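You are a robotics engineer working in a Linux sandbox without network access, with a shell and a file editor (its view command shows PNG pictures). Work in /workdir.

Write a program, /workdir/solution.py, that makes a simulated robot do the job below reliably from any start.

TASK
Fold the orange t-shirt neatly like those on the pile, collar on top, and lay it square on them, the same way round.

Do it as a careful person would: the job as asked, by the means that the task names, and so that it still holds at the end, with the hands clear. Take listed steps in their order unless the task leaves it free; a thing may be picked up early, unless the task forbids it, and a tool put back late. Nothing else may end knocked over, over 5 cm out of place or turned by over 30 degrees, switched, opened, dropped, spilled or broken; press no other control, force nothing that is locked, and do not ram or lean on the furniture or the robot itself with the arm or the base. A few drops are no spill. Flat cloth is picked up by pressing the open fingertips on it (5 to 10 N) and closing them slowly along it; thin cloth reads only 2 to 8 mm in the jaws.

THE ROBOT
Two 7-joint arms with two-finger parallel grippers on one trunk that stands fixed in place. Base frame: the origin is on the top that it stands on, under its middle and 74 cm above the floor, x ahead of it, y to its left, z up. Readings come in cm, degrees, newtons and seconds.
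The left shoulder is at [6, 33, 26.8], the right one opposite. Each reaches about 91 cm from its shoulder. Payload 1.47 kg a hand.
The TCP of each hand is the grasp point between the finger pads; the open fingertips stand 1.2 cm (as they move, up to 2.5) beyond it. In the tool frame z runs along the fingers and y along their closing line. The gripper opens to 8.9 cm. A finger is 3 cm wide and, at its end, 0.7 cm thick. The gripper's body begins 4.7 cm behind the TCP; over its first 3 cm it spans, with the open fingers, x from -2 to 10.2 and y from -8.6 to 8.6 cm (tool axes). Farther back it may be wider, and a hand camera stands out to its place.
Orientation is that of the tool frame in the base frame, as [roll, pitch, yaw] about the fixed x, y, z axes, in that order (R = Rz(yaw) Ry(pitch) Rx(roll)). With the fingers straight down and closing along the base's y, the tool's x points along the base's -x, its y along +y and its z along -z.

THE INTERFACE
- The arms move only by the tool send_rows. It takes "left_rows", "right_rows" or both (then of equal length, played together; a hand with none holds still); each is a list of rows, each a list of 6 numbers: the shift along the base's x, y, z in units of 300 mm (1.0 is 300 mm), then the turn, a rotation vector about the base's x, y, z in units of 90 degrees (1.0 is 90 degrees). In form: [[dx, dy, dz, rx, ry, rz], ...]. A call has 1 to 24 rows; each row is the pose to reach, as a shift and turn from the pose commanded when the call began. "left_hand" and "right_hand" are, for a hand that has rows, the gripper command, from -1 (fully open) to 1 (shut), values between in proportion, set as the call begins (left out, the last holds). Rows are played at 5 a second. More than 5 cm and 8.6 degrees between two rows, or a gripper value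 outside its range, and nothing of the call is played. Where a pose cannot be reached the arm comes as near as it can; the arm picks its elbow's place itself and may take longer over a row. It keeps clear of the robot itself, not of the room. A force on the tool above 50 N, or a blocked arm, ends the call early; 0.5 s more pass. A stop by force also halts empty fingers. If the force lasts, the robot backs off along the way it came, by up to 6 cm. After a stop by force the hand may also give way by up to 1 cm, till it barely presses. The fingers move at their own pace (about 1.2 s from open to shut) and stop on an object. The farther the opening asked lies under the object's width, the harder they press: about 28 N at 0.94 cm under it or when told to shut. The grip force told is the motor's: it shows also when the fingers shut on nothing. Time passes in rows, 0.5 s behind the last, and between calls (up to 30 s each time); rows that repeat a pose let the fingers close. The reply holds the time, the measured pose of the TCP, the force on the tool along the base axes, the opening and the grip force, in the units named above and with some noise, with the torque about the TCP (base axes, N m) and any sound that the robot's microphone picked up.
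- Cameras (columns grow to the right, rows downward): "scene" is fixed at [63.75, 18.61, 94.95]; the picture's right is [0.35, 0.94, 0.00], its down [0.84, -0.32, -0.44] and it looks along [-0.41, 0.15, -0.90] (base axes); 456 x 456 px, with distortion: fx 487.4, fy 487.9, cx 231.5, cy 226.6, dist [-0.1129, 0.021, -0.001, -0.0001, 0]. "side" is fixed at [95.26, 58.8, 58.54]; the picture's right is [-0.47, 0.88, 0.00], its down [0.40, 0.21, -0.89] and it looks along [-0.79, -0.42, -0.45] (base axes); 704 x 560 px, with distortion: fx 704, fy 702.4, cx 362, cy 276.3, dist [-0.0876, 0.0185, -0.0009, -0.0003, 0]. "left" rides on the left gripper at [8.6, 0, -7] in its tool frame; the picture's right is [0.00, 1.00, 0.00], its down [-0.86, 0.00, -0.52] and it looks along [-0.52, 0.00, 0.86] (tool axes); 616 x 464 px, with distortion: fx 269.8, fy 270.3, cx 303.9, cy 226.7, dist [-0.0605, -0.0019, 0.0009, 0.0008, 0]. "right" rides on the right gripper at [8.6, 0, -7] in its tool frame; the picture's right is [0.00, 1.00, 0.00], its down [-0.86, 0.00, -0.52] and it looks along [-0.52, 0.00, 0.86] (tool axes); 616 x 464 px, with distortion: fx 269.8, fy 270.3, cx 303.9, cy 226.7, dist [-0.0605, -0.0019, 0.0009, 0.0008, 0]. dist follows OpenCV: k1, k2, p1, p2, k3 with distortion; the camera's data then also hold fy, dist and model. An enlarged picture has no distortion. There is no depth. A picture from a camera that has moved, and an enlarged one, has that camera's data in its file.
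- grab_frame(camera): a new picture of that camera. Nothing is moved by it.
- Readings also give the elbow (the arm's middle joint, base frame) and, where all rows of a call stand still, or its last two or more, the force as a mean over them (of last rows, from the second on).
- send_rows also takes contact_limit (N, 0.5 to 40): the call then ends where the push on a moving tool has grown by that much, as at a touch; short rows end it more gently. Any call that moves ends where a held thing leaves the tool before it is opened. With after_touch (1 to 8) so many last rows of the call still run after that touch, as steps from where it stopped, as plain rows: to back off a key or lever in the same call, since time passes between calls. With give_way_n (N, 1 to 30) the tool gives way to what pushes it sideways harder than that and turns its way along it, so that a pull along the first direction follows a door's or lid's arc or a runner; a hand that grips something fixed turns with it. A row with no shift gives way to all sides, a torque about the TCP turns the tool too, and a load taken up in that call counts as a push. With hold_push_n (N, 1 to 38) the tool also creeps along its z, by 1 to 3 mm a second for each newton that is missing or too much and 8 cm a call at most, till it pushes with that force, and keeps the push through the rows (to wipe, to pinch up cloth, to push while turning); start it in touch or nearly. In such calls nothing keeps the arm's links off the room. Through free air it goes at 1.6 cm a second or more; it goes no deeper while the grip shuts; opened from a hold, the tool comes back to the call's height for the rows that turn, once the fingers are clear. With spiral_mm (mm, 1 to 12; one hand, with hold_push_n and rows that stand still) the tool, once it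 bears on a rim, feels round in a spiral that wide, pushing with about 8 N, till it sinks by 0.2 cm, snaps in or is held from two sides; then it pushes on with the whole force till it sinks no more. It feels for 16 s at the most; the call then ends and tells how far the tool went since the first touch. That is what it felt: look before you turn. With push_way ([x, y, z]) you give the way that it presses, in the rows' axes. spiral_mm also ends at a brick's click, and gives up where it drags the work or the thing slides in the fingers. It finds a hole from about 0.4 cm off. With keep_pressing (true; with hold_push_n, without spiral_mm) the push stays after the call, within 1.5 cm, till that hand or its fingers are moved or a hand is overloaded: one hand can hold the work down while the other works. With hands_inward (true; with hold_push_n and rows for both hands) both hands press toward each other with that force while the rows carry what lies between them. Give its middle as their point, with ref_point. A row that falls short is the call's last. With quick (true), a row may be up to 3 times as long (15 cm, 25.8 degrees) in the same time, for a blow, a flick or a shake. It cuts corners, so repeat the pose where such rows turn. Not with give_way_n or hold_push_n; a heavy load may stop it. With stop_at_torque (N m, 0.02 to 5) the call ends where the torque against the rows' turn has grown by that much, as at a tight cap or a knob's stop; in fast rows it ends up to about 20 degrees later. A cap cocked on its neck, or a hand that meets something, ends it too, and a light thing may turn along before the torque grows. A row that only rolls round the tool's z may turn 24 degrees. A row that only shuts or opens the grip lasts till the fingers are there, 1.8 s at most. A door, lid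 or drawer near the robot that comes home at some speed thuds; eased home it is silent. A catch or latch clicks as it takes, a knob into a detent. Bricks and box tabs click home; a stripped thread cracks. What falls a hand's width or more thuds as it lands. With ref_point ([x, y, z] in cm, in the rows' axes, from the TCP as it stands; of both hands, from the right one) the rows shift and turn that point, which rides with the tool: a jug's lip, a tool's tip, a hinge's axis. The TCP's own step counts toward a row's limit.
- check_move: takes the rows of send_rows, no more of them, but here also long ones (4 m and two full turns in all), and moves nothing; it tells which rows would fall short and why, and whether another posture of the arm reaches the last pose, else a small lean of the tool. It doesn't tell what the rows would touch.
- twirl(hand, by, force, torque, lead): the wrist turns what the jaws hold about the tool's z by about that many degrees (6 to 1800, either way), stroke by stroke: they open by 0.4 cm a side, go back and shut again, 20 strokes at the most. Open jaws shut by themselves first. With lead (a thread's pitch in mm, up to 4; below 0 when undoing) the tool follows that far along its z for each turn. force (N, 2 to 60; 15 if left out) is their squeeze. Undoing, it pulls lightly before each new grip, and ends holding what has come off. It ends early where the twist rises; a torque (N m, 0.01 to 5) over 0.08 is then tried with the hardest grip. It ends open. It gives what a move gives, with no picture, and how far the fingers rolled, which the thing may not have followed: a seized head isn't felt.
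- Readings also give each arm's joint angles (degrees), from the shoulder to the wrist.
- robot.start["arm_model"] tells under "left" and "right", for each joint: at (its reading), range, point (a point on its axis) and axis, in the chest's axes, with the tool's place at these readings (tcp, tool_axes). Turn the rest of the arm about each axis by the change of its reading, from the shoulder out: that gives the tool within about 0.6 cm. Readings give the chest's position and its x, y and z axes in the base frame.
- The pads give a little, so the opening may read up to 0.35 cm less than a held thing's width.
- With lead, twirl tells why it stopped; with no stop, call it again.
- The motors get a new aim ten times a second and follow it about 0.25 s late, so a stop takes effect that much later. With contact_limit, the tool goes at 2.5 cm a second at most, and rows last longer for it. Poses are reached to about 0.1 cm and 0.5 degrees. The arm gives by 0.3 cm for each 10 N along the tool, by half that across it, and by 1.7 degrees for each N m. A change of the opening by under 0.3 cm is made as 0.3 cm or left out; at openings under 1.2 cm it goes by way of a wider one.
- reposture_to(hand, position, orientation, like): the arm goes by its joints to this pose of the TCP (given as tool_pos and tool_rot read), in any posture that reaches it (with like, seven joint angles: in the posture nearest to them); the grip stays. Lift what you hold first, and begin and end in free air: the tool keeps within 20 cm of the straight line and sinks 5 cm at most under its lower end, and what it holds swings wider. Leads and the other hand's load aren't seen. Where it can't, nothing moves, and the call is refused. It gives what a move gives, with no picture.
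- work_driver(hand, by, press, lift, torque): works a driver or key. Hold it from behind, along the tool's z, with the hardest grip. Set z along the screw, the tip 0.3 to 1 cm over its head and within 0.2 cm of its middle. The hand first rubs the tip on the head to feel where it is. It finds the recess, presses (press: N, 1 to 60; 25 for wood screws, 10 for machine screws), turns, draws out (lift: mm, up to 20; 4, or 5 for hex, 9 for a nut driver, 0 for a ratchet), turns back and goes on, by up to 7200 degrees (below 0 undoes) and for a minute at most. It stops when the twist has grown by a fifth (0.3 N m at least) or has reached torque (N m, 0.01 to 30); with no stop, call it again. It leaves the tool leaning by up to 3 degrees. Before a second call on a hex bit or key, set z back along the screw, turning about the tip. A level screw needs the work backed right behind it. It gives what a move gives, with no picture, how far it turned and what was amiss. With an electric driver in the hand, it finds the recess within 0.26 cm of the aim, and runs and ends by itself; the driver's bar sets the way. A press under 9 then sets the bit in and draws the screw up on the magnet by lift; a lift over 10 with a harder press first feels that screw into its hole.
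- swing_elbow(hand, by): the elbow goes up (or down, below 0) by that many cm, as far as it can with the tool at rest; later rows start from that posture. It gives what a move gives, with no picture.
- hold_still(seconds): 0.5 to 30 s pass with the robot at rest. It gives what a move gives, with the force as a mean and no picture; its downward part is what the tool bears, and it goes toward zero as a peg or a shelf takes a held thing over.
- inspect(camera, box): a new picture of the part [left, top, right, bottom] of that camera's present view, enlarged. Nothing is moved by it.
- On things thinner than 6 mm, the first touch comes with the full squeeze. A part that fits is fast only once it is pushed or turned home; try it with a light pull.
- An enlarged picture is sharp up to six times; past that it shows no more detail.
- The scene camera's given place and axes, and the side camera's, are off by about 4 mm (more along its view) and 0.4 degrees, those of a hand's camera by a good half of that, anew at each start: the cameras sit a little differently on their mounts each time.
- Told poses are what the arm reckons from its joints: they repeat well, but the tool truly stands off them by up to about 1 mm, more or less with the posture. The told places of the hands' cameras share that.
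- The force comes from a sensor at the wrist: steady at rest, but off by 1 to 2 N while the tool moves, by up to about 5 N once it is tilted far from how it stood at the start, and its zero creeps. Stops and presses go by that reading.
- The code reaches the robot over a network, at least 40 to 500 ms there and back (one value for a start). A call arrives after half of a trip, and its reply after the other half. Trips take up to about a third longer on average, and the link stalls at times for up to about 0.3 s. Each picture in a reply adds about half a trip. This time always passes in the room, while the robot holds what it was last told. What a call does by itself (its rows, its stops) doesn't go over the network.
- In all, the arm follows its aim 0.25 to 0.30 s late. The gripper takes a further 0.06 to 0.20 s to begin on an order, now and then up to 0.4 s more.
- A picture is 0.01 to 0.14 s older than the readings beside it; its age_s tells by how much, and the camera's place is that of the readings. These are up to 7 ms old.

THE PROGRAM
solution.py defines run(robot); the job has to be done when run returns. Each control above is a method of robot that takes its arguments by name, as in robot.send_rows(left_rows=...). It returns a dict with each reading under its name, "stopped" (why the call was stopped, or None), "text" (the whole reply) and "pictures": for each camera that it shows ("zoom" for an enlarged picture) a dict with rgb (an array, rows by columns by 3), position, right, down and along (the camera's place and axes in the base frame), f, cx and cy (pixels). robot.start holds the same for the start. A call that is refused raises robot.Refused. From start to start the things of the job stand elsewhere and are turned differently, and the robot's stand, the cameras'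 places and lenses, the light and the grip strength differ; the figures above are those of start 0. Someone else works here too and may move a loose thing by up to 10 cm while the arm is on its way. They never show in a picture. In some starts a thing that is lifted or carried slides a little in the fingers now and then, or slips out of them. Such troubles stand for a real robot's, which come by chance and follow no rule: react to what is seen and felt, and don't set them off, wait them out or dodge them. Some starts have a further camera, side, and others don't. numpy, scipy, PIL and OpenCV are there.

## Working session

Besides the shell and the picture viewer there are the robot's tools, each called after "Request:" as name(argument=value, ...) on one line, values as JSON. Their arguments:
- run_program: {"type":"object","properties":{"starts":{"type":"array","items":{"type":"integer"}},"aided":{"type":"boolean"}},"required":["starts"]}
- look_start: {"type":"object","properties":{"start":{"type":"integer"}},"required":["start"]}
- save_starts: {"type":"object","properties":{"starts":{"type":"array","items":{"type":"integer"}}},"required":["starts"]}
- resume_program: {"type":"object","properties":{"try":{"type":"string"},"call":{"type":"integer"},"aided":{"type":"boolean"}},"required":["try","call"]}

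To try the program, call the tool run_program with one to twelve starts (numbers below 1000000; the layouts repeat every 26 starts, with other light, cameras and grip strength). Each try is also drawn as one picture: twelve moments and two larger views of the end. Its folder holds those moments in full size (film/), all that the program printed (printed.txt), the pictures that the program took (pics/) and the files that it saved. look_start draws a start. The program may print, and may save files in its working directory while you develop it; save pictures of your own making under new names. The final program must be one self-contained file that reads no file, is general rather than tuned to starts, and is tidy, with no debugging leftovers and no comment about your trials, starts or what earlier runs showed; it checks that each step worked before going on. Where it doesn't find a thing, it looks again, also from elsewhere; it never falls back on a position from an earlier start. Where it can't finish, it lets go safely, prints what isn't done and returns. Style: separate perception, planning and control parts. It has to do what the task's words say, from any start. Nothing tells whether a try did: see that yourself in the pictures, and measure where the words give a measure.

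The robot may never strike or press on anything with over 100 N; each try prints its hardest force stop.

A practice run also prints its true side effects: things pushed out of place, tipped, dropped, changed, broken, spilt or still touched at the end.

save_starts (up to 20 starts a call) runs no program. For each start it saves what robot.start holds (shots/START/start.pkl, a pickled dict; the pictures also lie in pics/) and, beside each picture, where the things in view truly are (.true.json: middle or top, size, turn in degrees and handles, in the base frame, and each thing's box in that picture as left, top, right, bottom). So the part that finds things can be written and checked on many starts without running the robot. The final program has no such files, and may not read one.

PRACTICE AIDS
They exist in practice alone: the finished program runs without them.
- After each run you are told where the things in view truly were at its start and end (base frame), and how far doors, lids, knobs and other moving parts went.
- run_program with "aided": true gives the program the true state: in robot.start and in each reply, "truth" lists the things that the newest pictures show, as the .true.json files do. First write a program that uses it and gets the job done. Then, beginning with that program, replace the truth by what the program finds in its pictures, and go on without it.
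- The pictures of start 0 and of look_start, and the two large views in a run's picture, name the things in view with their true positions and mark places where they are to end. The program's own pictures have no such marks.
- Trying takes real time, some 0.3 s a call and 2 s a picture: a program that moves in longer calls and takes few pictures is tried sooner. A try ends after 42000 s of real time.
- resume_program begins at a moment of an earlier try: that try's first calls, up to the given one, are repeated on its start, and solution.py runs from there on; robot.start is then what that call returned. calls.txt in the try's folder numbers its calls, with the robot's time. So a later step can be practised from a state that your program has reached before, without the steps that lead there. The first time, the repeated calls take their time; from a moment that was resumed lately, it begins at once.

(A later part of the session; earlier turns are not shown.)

```bash
cd /workdir; ls; ls dev runs; wc -l dev/*.py; cat dev/lib0.py
```

```text
dev
out
pics
runs
shots
solution.py
start0
dev:
cloth.py
e1.py
e2.py
e3.py
geo.py
jit.py
k1.py
kin.py
lib0.py
m.py
mock0.py
mont.py
o1.py
summ.py

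runs:
003_start0
004_start1
004_start10
004_start12
004_start13
004_start17
004_start2
004_start20
004_start25
004_start3
004_start4
004_start5
004_start9
005_start0
005_start13
005_start2
005_start25
005_start3
005_start5
  177 dev/cloth.py
   15 dev/e1.py
    7 dev/e2.py
   50 dev/e3.py
   52 dev/geo.py
  153 dev/jit.py
   16 dev/k1.py
   25 dev/kin.py
  109 dev/lib0.py
   10 dev/m.py
   27 dev/mock0.py
   10 dev/mont.py
   19 dev/o1.py
   12 dev/summ.py
  682 total
import time, json, pickle
import numpy as np, cv2
from scipy.spatial.transform import Rotation as Rot

def unit(v):
    v=np.asarray(v,float); return v/np.linalg.norm(v)
def frame(z,x):
    z=unit(z); x=np.asarray(x,float); x=unit(x-z*(x@z)); return np.stack([x,np.cross(z,x),z],1)
def down(yaw):
    "fingers down, the camera on the side of the azimuth yaw"
    a=np.radians(yaw); return frame([0,0,-1],[np.cos(a),np.sin(a),0])
def rod(a,t):
    K=np.array([[0,-a[2],a[1]],[a[2],0,-a[0]],[-a[1],a[0],0]]); return np.eye(3)+np.sin(t)*K+(1-np.cos(t))*K@K
class Arm:
    def __init__(s,start,h):
        m=start['arm_model'][h]; s.c=np.array(start['chest position']); s.at=np.radians(m['at']); s.rng=np.radians(m['range'])
        s.pt=np.array(m['point'])+s.c; s.ax=np.array(m['axis']); s.ax/=np.linalg.norm(s.ax,axis=1)[:,None]
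        s.tcp=np.array(m['tcp'])+s.c; s.R=Rot.from_matrix(np.array(m['tool_axes']).T).as_matrix(); s.side=1 if h=='left' else -1
    def fk(s,q):
        R=np.eye(3); t=np.zeros(3); P=[];A=[]
        for i in range(7):
            p=R@s.pt[i]+t; a=R@s.ax[i]; P.append(p);A.append(a)
            Q=rod(a,q[i]-s.at[i]); R=Q@R; t=Q@(t-p)+p
        return R@s.tcp+t,R@s.R,np.array(P),np.array(A)
    def ik(s,p,R,q,rest=None,n=60):
        q=q.copy()
        for _ in range(n):
            x,Q,P,A=s.fk(q); e=np.r_[p-x,20*Rot.from_matrix(R@Q.T).as_rotvec()]
            J=np.vstack([np.cross(A,x-P).T,20*A.T])
            Ji=J.T@np.linalg.inv(J@J.T+1.0*np.eye(6)); d=Ji@e
            if rest is not None and _<n-8: d+=(np.eye(7)-Ji@J)@(0.2*(rest-q)*np.array([.3,.3,1,.3,.5,.3,.1]))
            d*=min(1,0.35/np.abs(d).max()); q=np.clip(q+d,s.rng[:,0]+.02,s.rng[:,1]-.02)
        x,Q,P,A=s.fk(q)
        return q,np.linalg.norm(p-x),np.degrees(np.linalg.norm(Rot.from_matrix(R@Q.T).as_rotvec())),P
class Bot:
    def __init__(s,robot):
        s.r=robot; s.last=dict(robot.start); s.arm={h:Arm(robot.start,h) for h in('left','right')}; s.n=0; s.t0=time.time(); s.truth=([t for t in robot.start.get('truth',[]) if 'orange' in t['name']] or [None])[0]
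    def log(s,*a):
        with open('log.txt','a') as f: print(*a,file=f)
    def take(s,rep,what=''):
        s.last.update(rep); s.rep=rep; s.n+=1; L=s.last
        if what[:4]!='grab': s.log(f"[{s.n}] {what} t={L['time_s']} real={time.time()-s.t0:.0f} stop={str(rep.get('stopped'))[:70]}\n    L{L['left_tool_pos']} F{L['left_contact_force']} w{L['left_grip_width']} q{np.round(L['left_joint angles']).astype(int).tolist()}\n    R{L['right_tool_pos']} F{L['right_contact_force']} w{L['right_grip_width']} q{np.round(L['right_joint angles']).astype(int).tolist()}")
        for t in rep.get('truth',[]) or []:
            if 'orange' in t['name']:
                s.truth=t
                if what[:4]!='grab': s.log('    own',t['own_corners'],'neck',t['neck'],'open',t['lies_open'],'top',t['top_z'])
        return rep
    def q(s,h): return np.radians(s.last[h+'_joint angles'])
    def travel(s,grips={},**goal):
        W={}; n=1; Q={}
        for h,(p,R) in goal.items():
            a=s.arm[h]; az=np.arctan2(p[1]-a.pt[0][1],p[0]-a.pt[0][0]); rest=np.array([-a.side*az,0,0,1.6,0,1.4,0])
            q,e,er,_=a.ik(np.array(p,float),R,rest,rest,n=25); Q[h]=q
            if e>.5 or er>2: s.log('IK short',h,e,er)
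        for h in goal: W[h]=[s.arm[h].fk(s.q(h)+(Q[h]-s.q(h))*f)[:2] for f in(.25,.5,.75)]+[goal[h]] if np.abs(Q[h]-s.q(h)).max()>1.7 else None
        if all(w is None for w in W.values()): return s.go(**goal,step=12,turn=22,quick=True,grips=grips)
        for h in goal:
            if W[h] is None:
                rv=Rot.from_matrix(goal[h][1]@s.rot(h).T).as_rotvec()
                W[h]=[(s.pos(h)+(goal[h][0]-s.pos(h))*f,Rot.from_rotvec(rv*f).as_matrix()@s.rot(h)) for f in(.25,.5,.75,1)]
        return s.go(**W,step=13,turn=24,quick=True,grips=grips)
    def pos(s,h): return np.array(s.last[h+'_tool_pos'],float)
    def rot(s,h): return Rot.from_euler('xyz',s.last[h+'_tool_rot'],degrees=True).as_matrix()
    def go(s,left=None,right=None,step=4.5,turn=8.0,grips={},hold=0,**kw):
        "each hand: list of (pos,R) waypoints, equally many"
        W={h:w for h,w in(('left',left),('right',right)) if w is not None}
        W={h:(w if isinstance(w,list) else [w]) for h,w in W.items()}
        cur={h:(s.pos(h),s.rot(h)) for h in W}; seq={h:[] for h in W}
        for i in range(len(next(iter(W.values())))):
            tg={h:(np.array(W[h][i][0],float) if W[h][i][0] is not None else cur[h][0],W[h][i][1] if W[h][i][1] is not None else cur[h][1]) for h in W}
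            rv={h:Rot.from_matrix(tg[h][1]@cur[h][1].T).as_rotvec() for h in W}
            n=max(1,int(np.ceil(max(max(np.linalg.norm(tg[h][0]-cur[h][0])/step,np.degrees(np.linalg.norm(rv[h]))/turn) for h in W))))
            for h in W:
                for k in range(1,n+1): seq[h].append((cur[h][0]+(tg[h][0]-cur[h][0])*k/n,Rot.from_rotvec(rv[h]*k/n).as_matrix()@cur[h][1]))
            cur=tg
        for h in W: seq[h]+= [seq[h][-1]]*hold
        base={h:(s.pos(h),s.rot(h)) for h in W}; N=len(next(iter(seq.values())))
        i=0
        while i<N:
            j=min(N,i+24)
            while j>i+1 and any(np.linalg.norm(Rot.from_matrix(R@base[h][1].T).as_rotvec())>3.0 for h in W for p,R in seq[h][i:j]): j-=1
            a={}
            for h in W:
                a[h+'_rows']=[[*map(float,(p-base[h][0])/30),*map(float,Rot.from_matrix(R@base[h][1].T).as_rotvec()/(np.pi/2))] for p,R in seq[h][i:j]]
                if h in grips: a[h+'_hand']=grips[h]
            rep=s.take(s.r.send_rows(**a,**kw),'go')
            if rep['stopped']: return rep
            base={h:seq[h][j-1] for h in W}; i=j
        return rep
    def still(s,hands,n=1,grips={},**kw):
        a={h+'_rows':[[0]*6]*n for h in hands}; a.update({h+'_hand':g for h,g in grips.items()})
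        return s.take(s.r.send_rows(**a,**kw),'still')
    def grab(s,c):
        return s.take(s.r.grab_frame(camera=c),'grab '+c)['pictures'][c]

def tilted(az,tilt,roll=0):
    a,t=np.radians([az,tilt]); h=np.array([np.cos(a),np.sin(a),0]); z=np.array([0,0,1.])
    return frame(h*np.sin(t)-z*np.cos(t),h*np.cos(t)+z*np.sin(t))@Rot.from_euler('z',roll,degrees=True).as_matrix()
def UV(u,v,z=0): return np.array([(u+v)/2**.5,(v-u)/2**.5,z])

def cmd(w): return float(np.clip(1-2*w/8.9,-1,1))
def ext(w): return 2.5-1.3*(w/8.9)**2
def azim(d): return np.degrees(np.arctan2(d[1],d[0]))
def wrap(a): return (a+180)%360-180
def hvec(a): return np.array([np.cos(np.radians(a)),np.sin(np.radians(a)),0])
def lean(R,az,t): return Rot.from_rotvec(-hvec(az+90)*np.radians(t)).as_matrix()@R
def radial(b,h,p): return azim(np.array(p)-b.arm[h].pt[0])
def yaw_for(b,h,p,ridge):
    return ridge if abs(wrap(ridge-radial(b,h,p)))<=90 else ridge+180
```

```bash
cd /workdir; cat dev/cloth.py; cat dev/e3.py
```

```text
import numpy as np,sys
sys.path.insert(0,'/workdir/dev')
from jit import jit
from scipy.spatial import Delaunay
import cv2
K=64
@jit
def rebuild(X:'V',n:int,T:'I',nt:int,rad:float,head:'I',nxt:'I',cell:'I',cnt:'I',L:'I',S:'F',cnt0:'I',L0:'I',S0:'F',X0:'V'):
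    for i in range(8192): head[i]=-1
    for i in range(n):
        p=X[i]*0.45; c=int(p.x)*73856+int(p.y)*1934+int(p.z)*83; c=(int(p.x)*461+int(p.y)*31+int(p.z)*2477)&8191
        nxt[i]=head[c]; head[c]=i; cnt[i]=0; X0[i]=X[i]; cell[i]=-1
    for t in range(nt):
        ia=T[3*t]; ib=T[3*t+1]; ic=T[3*t+2]; a=X[ia]; b=X[ib]; cc=X[ic]
        lo=(min(min(a,b),cc)-rad)*0.45; hi=(max(max(a,b),cc)+rad)*0.45
        e1=b-a; e2=cc-a; N=cross(e1,e2); nn=dot(N,N)+1e-9; g1=cross(e2,N)/nn; g2=cross(N,e1)/nn; N=N/sqrt(nn); g0=-g1-g2
        m0=-rad*0.8*sqrt(dot(g0,g0)); m1=-rad*0.8*sqrt(dot(g1,g1)); m2=-rad*0.8*sqrt(dot(g2,g2))
        for x in range(int(lo.x),int(hi.x)+1):
            for y in range(int(lo.y),int(hi.y)+1):
                for z in range(int(lo.z),int(hi.z)+1):
                    i=head[(x*461+y*31+z*2477)&8191]
                    for _ in range(1000):
                        if i<0: break
                        j=i; i=nxt[i]; r=X[j]-a; d=dot(r,N)
                        if abs(d)>rad: continue
                        b1=dot(r,g1); b2=dot(r,g2)
                        if b1<m1 or b2<m2 or 1.0-b1-b2<m0 or j==ia or j==ib or j==ic or cell[j]==t or cnt[j]>=64: continue
                        cell[j]=t; sg=1.0
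                        if d<0.0: sg=-1.0
                        for k in range(j*64,j*64+cnt0[j]):
                            if L0[k]==t:
                                sg=S0[k]; break
                        k=j*64+cnt[j]; L[k]=t; S[k]=sg; cnt[j]+=1
@jit
def steps(ns:int,X:'V',P:'V',V:'V',W:'F',n:int,E:'I',R:'F',ne:int,B:'I',BK:'F',nb:int,Fb:'V',T:'I',nt:int,TG:'V',cnt:'I',L:'I',S:'F',X0:'V',G:'V',BX:'V',nbx:int,dt:float,h:float,mu:float,damp:float,lim:float,air:float,bf:float,TH:'F'):
    for st in range(ns):
        if (st&1)==0:
            for i in range(n): Fb[i]=vec(0.0,0.0,0.0)
            for k in range(nb):
                i0=B[4*k]; i1=B[4*k+1]; i2=B[4*k+2]; i3=B[4*k+3]
                x0=X[i0]; e=X[i1]-x0; a=X[i2]-x0; b=X[i3]-x0
                n1=cross(e,a); n2=cross(b,e); q1=dot(n1,n1)+1e-6; q2=dot(n2,n2)+1e-6; ee=dot(e,e); le=sqrt(ee); iq=1.0/sqrt(q1*q2)
                c=dot(n1,n2)*iq; sn=dot(cross(n2,n1),e)*iq/le
                ac=abs(c); th=sqrt(max(1.0-ac,0.0))*(1.5707288+ac*(ac*(0.074261-0.0187293*ac)-0.2121144))
                if c<0.0: th=3.14159265-th
                if sn<0.0: th=-th
                if ac>0.97 and c>0.0: th=sn
                ts=TH[k]; ts=min(max(ts,th-bf),th+bf); TH[k]=ts
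                f=-BK[k]*(th+2.0*(th-ts))*le; u1=n1*(f/q1); u2=n2*(f/q2); t1=dot(a,e)/ee; t2=dot(b,e)/ee
                if c<-0.995:
                    u1=u1*0.0; u2=u2*0.0
                w=u1*t1+u2*t2
                Fb[i2]+=u1; Fb[i3]+=u2; Fb[i1]-=w; Fb[i0]-=u1+u2-w
        for i in range(n):
            x=X[i]; P[i]=x
            if W[i]>0.0:
                v=V[i]; v=v+(Fb[i]*W[i]+vec(0.0,0.0,-981.0)-v*(damp+air*sqrt(dot(v,v))))*dt; X[i]=x+v*dt
            else: X[i]=x+G[i]*dt
        for it in range(2):
            for k in range(ne):
                i0=E[2*k]; i1=E[2*k+1]; w0=W[i0]; w1=W[i1]; a=X[i0]; b=X[i1]; e=b-a
                le=sqrt(dot(e,e))+1e-9; f=(le-R[2*k])*R[2*k+1]/(le*(w0+w1+1e-9)); e=e*f
                X[i0]=a+e*w0; X[i1]=b-e*w1
        for t in range(nt):
            a=X[T[3*t]]; e1=X[T[3*t+1]]-a; e2=X[T[3*t+2]]-a; N=cross(e1,e2); q1=1.0/(dot(N,N)+1e-9)
            TG[4*t]=N*sqrt(q1); TG[4*t+1]=cross(e2,N)*q1; TG[4*t+2]=cross(N,e1)*q1; TG[4*t+3]=a
        for i in range(n):
            x=X[i]
            for k in range(i*64,i*64+cnt[i]):
                t=4*L[k]; r=x-TG[t+3]; N=TG[t]; d=dot(r,N)*S[k]
                if d>h: continue
                b1=dot(r,TG[t+1]); b2=dot(r,TG[t+2]); b0=1.0-b1-b2
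                if min(min(b1,b2),b0)<-0.06 or d<-0.6:
                    if d<0.0 and (min(min(b1,b2),b0)<-0.2 or d<-0.6): S[k]=-S[k]
                    continue
                t=3*L[k]; i0=T[t]; i1=T[t+1]; i2=T[t+2]; y=X[i0]*b0+X[i1]*b1+X[i2]*b2; N=N*S[k]; d=min(h-dot(x-y,N),0.03)
                if d<=0.0: continue
                r=x-P[i]-(y-P[i0]*b0-P[i1]*b1-P[i2]*b2); r=r-N*dot(r,N); le=sqrt(dot(r,r))+1e-12
                w0=W[i0]*b0; w1=W[i1]*b1; w2=W[i2]*b2; e=(N*d-r*min(1.0,mu*d/le))/(W[i]+w0*b0+w1*b1+w2*b2+0.05)
                x+=e*W[i]; X[i0]-=e*w0; X[i1]-=e*w1; X[i2]-=e*w2
            X[i]=x
        mv=0.0
        for i in range(n):
            x=X[i]
            if W[i]>0.0:
                for k in range(nbx):
                    r=x-BX[7*k]; m=BX[7*k+5]
                    if dot(r,r)>m.z: continue
                    a=vec(dot(r,BX[7*k+1]),dot(r,BX[7*k+2]),dot(r,BX[7*k+3])); b=BX[7*k+4]; e=a-min(max(a,-b),b); le=sqrt(dot(e,e))
                    if le<m.x and le>1e-6:
                        N=(BX[7*k+1]*e.x+BX[7*k+2]*e.y+BX[7*k+3]*e.z)/le; d=min(m.x-le,0.15)
                        r=x-P[i]-BX[7*k+6]*dt; r=r-N*dot(r,N); le=sqrt(dot(r,r))+1e-12; x+=N*d-r*min(1.0,m.y*d/le)
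                X[i]=x
            V[i]=(x-P[i])/dt; r=x-X0[i]; mv=max(mv,dot(r,r))
        for k in range(nbx): BX[7*k]+=BX[7*k+6]*dt
        if mv>lim*lim and (st&1)==1: return st+1
    return ns
@jit
def raster(Q:'V',T:'I',nt:int,w:int,hh:int,Z:'F',ID:'I',BC:'V'):
    for t in range(nt):
        a=Q[T[3*t]]; b=Q[T[3*t+1]]; c=Q[T[3*t+2]]; lo=min(min(a,b),c); hi=max(max(a,b),c)
        if lo.z<=0.0: continue
        e=b-a; f=c-a; ar=e.x*f.y-e.y*f.x
        if abs(ar)<1e-6: continue
        for y in range(max(0,int(lo.y)),min(hh,int(hi.y)+2)):
            for x in range(max(0,int(lo.x)),min(w,int(hi.x)+2)):
                px=x-a.x; py=y-a.y; b1=(px*f.y-py*f.x)/ar; b2=(e.x*py-e.y*px)/ar; b0=1.0-b1-b2
                if min(min(b1,b2),b0)<-0.001: continue
                z=a.z*b0+b.z*b1+c.z*b2; k=y*w+x
                if z>Z[k]:
                    Z[k]=z; ID[k]=t; BC[k]=vec(b0*a.z,b1*b.z,b2*c.z)/z
def v4(a): a=np.asarray(a,np.float32); return np.ascontiguousarray(np.concatenate([a,np.zeros(a.shape[:-1]+(1,),np.float32)],-1))
# pattern: x across (wearer's left +), y from the high shoulder point downward
HW,LEN=23.9,64.5
TIP,LOW,PIT,HPS,SH=(35.8,12.0),(28.7,25.8),(HW,24.6),(8.7,0.0),(20.5,4.6)
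def neck(depth,n): a=np.linspace(0,np.pi,n); return np.c_[-HPS[0]*np.cos(a),depth*np.sin(a)**.85]
def shirt(sp=2.1,seed=0):
    def seg(a,b): n=max(1,round(np.hypot(a[0]-b[0],a[1]-b[1])/sp)); return np.linspace(a,b,n+1)
    rng=np.random.default_rng(seed); verts=[];key={};tris=[];lay=[]
    for layer,depth in((1,7.5),(-1,2.2)):
        ring=[];sewn=[]
        def add(P,s):
            for k,p in enumerate(P[:-1]): ring.append(p); sewn.append(s or k==0)
        m=lambda p:(-p[0],p[1])
        add(neck(depth,13 if depth>4 else 10),False)
        for a,b,s in((HPS,SH,1),(SH,TIP,1),(TIP,LOW,0),(LOW,PIT,1),(PIT,(HW,LEN),1),((HW,LEN),(-HW,LEN),0),((-HW,LEN),m(PIT),1),(m(PIT),m(LOW),1),(m(LOW),m(TIP),0),(m(TIP),m(SH),1),(m(SH),m(HPS),1)): add(seg(a,b),s)
        ring=np.array(ring); cn=ring.astype(np.float32)
        g=[(x+(j%2)*sp/2,y) for j,y in enumerate(np.arange(LEN-sp*.9,0,-sp*.89)) for x in np.arange(-20*sp,20*sp,sp)]; g=np.array(g)+rng.normal(0,.17,(len(g),2))
        g=np.array([p for p in g if cv2.pointPolygonTest(cn,tuple(map(float,p)),True)>sp*.55]); P=np.vstack([ring,g])
        for it in range(4):
            D=Delaunay(P).simplices; D=np.array([t for t in D if cv2.pointPolygonTest(cn,tuple(map(float,P[t].mean(0))),True)>.15])
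            if it==3: break
            acc=np.zeros_like(P); c=np.zeros(len(P))
            for a in range(3): np.add.at(acc,D[:,a],P[D].mean(1)); np.add.at(c,D[:,a],1)
            near=np.array([i>=len(ring) and cv2.pointPolygonTest(cn,tuple(map(float,P[i])),True)<sp*1.8 for i in range(len(P))]); P[near]=(acc/c[:,None])[near]
        idx=[]
        for i,p in enumerate(P):
            s=i<len(ring) and sewn[i]; k=(round(p[0],2),round(p[1],2)) if s else (layer,i,0)
            if k not in key: key[k]=len(verts); verts.append([p[0],p[1],0 if s else layer])
            idx.append(key[k])
        e1=P[D[:,1]]-P[D[:,0]]; e2=P[D[:,2]]-P[D[:,0]]; fl=(e1[:,0]*e2[:,1]-e1[:,1]*e2[:,0])*layer>0; D[fl]=D[fl][:,::-1]
        tris+=np.array(idx)[D].tolist(); lay+=[layer]*len(D)
    return np.array(verts),np.array(tris,np.int32),np.array(lay)
class Cloth:
    def __init__(s,c=1.9,mu=.5,h=.22,dt=1e-3,damp=1.5,air=.02,bf=0.0,soft=.5,seed=0):
        s.U,s.T,s.lay=shirt(seed=seed); s.n=n=len(s.U); U=s.U[:,:2]; T=s.T; s.mu,s.h,s.dt,s.damp,s.air,s.bf=mu,h,dt,damp,air,bf
        e1=U[T[:,1]]-U[T[:,0]]; e2=U[T[:,2]]-U[T[:,0]]; A=np.abs(e1[:,0]*e2[:,1]-e1[:,1]*e2[:,0])/2
        m=np.zeros(n); np.add.at(m,T.ravel(),np.repeat(A/3,3)); m=np.maximum(m,.6*np.median(m)); m0=np.median(m); s.W0=(m0/m).astype(np.float32); s.W=s.W0.copy()
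        ed={}
        for t,tri in enumerate(T):
            for a in range(3): i,j,k=tri[a],tri[(a+1)%3],tri[(a+2)%3]; ed.setdefault((min(i,j),max(i,j)),[]).append((t,i,j,k))
        E=np.array(list(ed)); E=E[np.random.default_rng(1).permutation(len(E))]; s.E=np.ascontiguousarray(E,np.int32)
        s.R=np.c_[np.linalg.norm(U[E[:,0]]-U[E[:,1]],axis=1),np.full(len(E),soft)].astype(np.float32); B=[];BK=[]
        for (i,j),f in ed.items():
            if len(f)==2 and s.lay[f[0][0]]==s.lay[f[1][0]]:
                B.append([f[0][1],f[0][2],f[0][3],f[1][3]]); BK.append(981*c**3*((U[i]-U[j])**2).sum()/(A[f[0][0]]+A[f[1][0]])/m0)
        s.B=np.array(B,np.int32); s.BK=np.minimum(np.array(BK,np.float32),2*np.median(BK)).astype(np.float32); s.TH=np.zeros(len(B),np.float32)
        z=lambda k=n:np.zeros((k,4),np.float32); s.X,s.P,s.V,s.Fb,s.X0,s.G=z(),z(),z(),z(),z(),z(); s.TG=z(4*len(T))
        s.lists=[[np.zeros(n,np.int32),np.zeros(n*K,np.int32),np.zeros(n*K,np.float32)] for _ in(0,1)]; s.tmp=[np.zeros(8192,np.int32),np.zeros(n,np.int32),np.zeros(n,np.int32)]
        s.BX=z(7); s.nbx=0; s.since=1e9
    def boxes(s,bs):
        "(centre,axes,half,radius,mu,velocity): rounded boxes"
        s.BX=v4([r for c,R,hf,rad,mu,v in bs for r in(c,*np.asarray(R).T,hf,(rad,mu,(np.linalg.norm(hf)+rad)**2),v)]); s.nbx=len(bs)
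    def run(s,t):
        ns=round(t/s.dt)
        while ns>0:
            if s.since>1e8 or np.abs(s.X-s.X0).max()>.2:
                s.lists.reverse(); rebuild(s.X,s.n,s.T,len(s.T),s.h+.55,*s.tmp,*s.lists[0],*s.lists[1],s.X0); s.since=0
            ns-=steps(ns,s.X,s.P,s.V,s.W,s.n,s.E,s.R,len(s.E),s.B,s.BK,len(s.B),s.Fb,s.T,len(s.T),s.TG,*s.lists[0],s.X0,s.G,s.BX,s.nbx,s.dt,s.h,s.mu,s.damp,.4,s.air,s.bf,s.TH)
    def at(s,x,y): return int(np.argmin((s.U[:,0]-x)**2+(s.U[:,1]-y)**2+.01*s.U[:,2]))
if __name__=='__main__':
    import time
    c=Cloth(); print(c.n,len(c.T)); c.X[:,:3]=np.c_[c.U[:,0],-c.U[:,1],.4+.12*c.U[:,2]]
    c.boxes([((0,0,-5),np.eye(3),(200,200,3.1),2,.6,(0,0,0))])
    t=time.time(); c.run(.5); print(time.time()-t,c.X[:,2].min(),c.X[:,2].max(),np.abs(c.V).max(),c.lists[0][0].mean())
    i=np.argsort(np.hypot(c.U[:,0]-33,c.U[:,1]-13))[:5]; c.W[i]=0; c.G[i,2]=30
    for k in range(6): t=time.time(); c.run(.5); print(time.time()-t,c.X[:,2].min(),c.X[:,2].max(),np.abs(c.V).max(),c.lists[0][0].mean(),(np.linalg.norm(c.X[c.E[:,0]]-c.X[c.E[:,1]],axis=1)/c.R[:,0]).max())
KEYS={0:37.73,3:36.28,5:42.75,13:39.66,25:35.9,2:38.61}
def pinch(b,h,p,yaw,w,mode,z0=0.5):
    R=down(yaw); P=lambda z:np.array([p[0],p[1],z])
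    b.travel(**{h:(P(11),R)},grips={h:cmd(w)})
    b.grab(h)
    if mode=='push':
        b.go(**{h:(P(ext(w)+z0+.5),R)})
        b.still([h],2,hold_push_n=6)
        b.still([h],3,{h:1},hold_push_n=6)
    else:
        b.go(**{h:(P(ext(w)+z0),R)})
        b.go(**{h:[(P(ext(w)+z0),R)]+[(P(ext(w*f)+z0),R) for f in(.8,.6,.4,.2,0)]},grips={h:1})
def run(robot):
    b=Bot(robot); k=[s for s,x in KEYS.items() if abs(x-robot.start['left_tool_pos'][0])<.03][0]
    T=b.truth; A=np.array(T['own_corners'][2]); C=np.array(T['centre'])
    rot=azim(A-C)-azim([48.1-34.5,15.4-21.6]); Z=Rot.from_euler('z',rot,degrees=True).as_matrix()
    pA=C+Z@np.array([45.5-34.5,14.5-21.6,0]); 
    b.travel(left=(np.array([pA[0],pA[1]+5,30]),down(rot)),right=(np.array([32,-25,40.]),down(30)))
    pinch(b,'left',pA,rot,{0:8.9,3:6,5:6,13:8.9,25:5,2:6}[k],{0:'push',3:'push',5:'pos',13:'pos',25:'pos',2:'push'}[k],z0=.4)
    B=np.array(b.truth['own_corners'][3]); away=unit((pA-B)*[1,1,0])
    top={0:pA+[0,0,56],3:pA+8*away+[0,0,50],5:UV(22,62,48),13:UV(20,68,42),25:UV(24,60,52),2:UV(20,45,48)}[k]; top[2]=min(top[2],56)
    RL=lean(down(rot+25),radial(b,'left',top),35)
    b.go(left=[(np.array([pA[0],pA[1],22]),None),(top,RL)],step=7,quick=True)
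    B=np.array(b.truth['own_corners'][3]); N=np.array(b.truth['neck'])
    look=np.array([B[0],B[1],0])+hvec(radial(b,'right',B))*-14+[0,0,30]
    b.travel(right=(look,tilted(radial(b,'right',B),28)))
    b.grab('right'); b.grab('scene'); b.grab('side')
    B=np.array(b.truth['own_corners'][3]); N=np.array(b.truth['neck']); ax=unit((N-B)*[1,1,0])
    pB=B+2.5*ax; yB=yaw_for(b,'right',pB,azim(ax))
    pinch(b,'right',pB,yB,{0:8.9,3:6,5:6,13:8.9,25:5,2:6}[k],{0:'push',3:'push',5:'pos',13:'pos',25:'pos',2:'push'}[k],z0=.25)
    yR=yB+wrap(45-azim(ax)); span=58
    v0={0:12,3:12,5:10,13:12,25:12,2:0}[k]
    pl,pr=UV(41,v0+span,46),UV(41,v0,46)
    RL=lean(down(45),radial(b,'left',pl),50); RR=lean(down(yR),radial(b,'right',pr),15)
    b.go(left=[(None,None),(pl,RL)],right=[(np.array([pB[0],pB[1],30]),None),(pr,RR)],step=7,quick=True,hold=3)
    b.grab('side'); b.grab('scene'); b.grab('right'); b.grab('left')
    if k in(3,13):
        d=np.array([0,0,9.]); b.go(left=[(pl+d,RL),(pl-d,RL),(pl+d,RL),(pl-d,RL),(pl,RL)],right=[(pr+d,RR),(pr-d,RR),(pr+d,RR),(pr-d,RR),(pr,RR)],step=14,quick=True,hold=2); b.grab('side')
    T=b.truth; o=np.array(T['own_corners']); N=np.array(T['neck'])
    b.log('half spans',np.linalg.norm(o[2]-N),np.linalg.norm(o[3]-N),'hem',np.linalg.norm(o[0]-o[1]))
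    ue={0:-2,3:-2,5:3,13:-6,25:0,2:16}[k]; zl=7.5
    RL2=lean(down(45),radial(b,'left',pl),30); dv=3 if ue<5 else 0
    b.go(left=[(UV(34,v0+span,22),RL),(UV(20,v0+span+dv,14),RL2),(UV(ue,v0+span+dv,zl),down(45))],right=[(UV(34,v0,22),down(yR)),(UV(20,v0+dv,12),down(yR)),(UV(ue,v0+dv,4),down(yR))],step=4.5)
    b.grab('side'); b.grab('scene')
    b.still(['left','right'],1,{'left':cmd(6),'right':cmd(6)})
    b.go(left=(b.pos('left')+[0,0,14],None),right=(b.pos('right')+[0,0,14],None),step=8,quick=True)
    b.travel(left=(UV(4,58,50),tilted(-25,28)),right=(UV(26,5,50),tilted(60,28)),grips={'left':-1,'right':-1})
    b.grab('left'); b.grab('right'); b.grab('scene'); b.grab('side')
    b.take(robot.inspect(camera='right',box=[130,0,490,270]),'grab')
    b.take(robot.inspect(camera='left',box=[200,0,616,312]),'grab')
```

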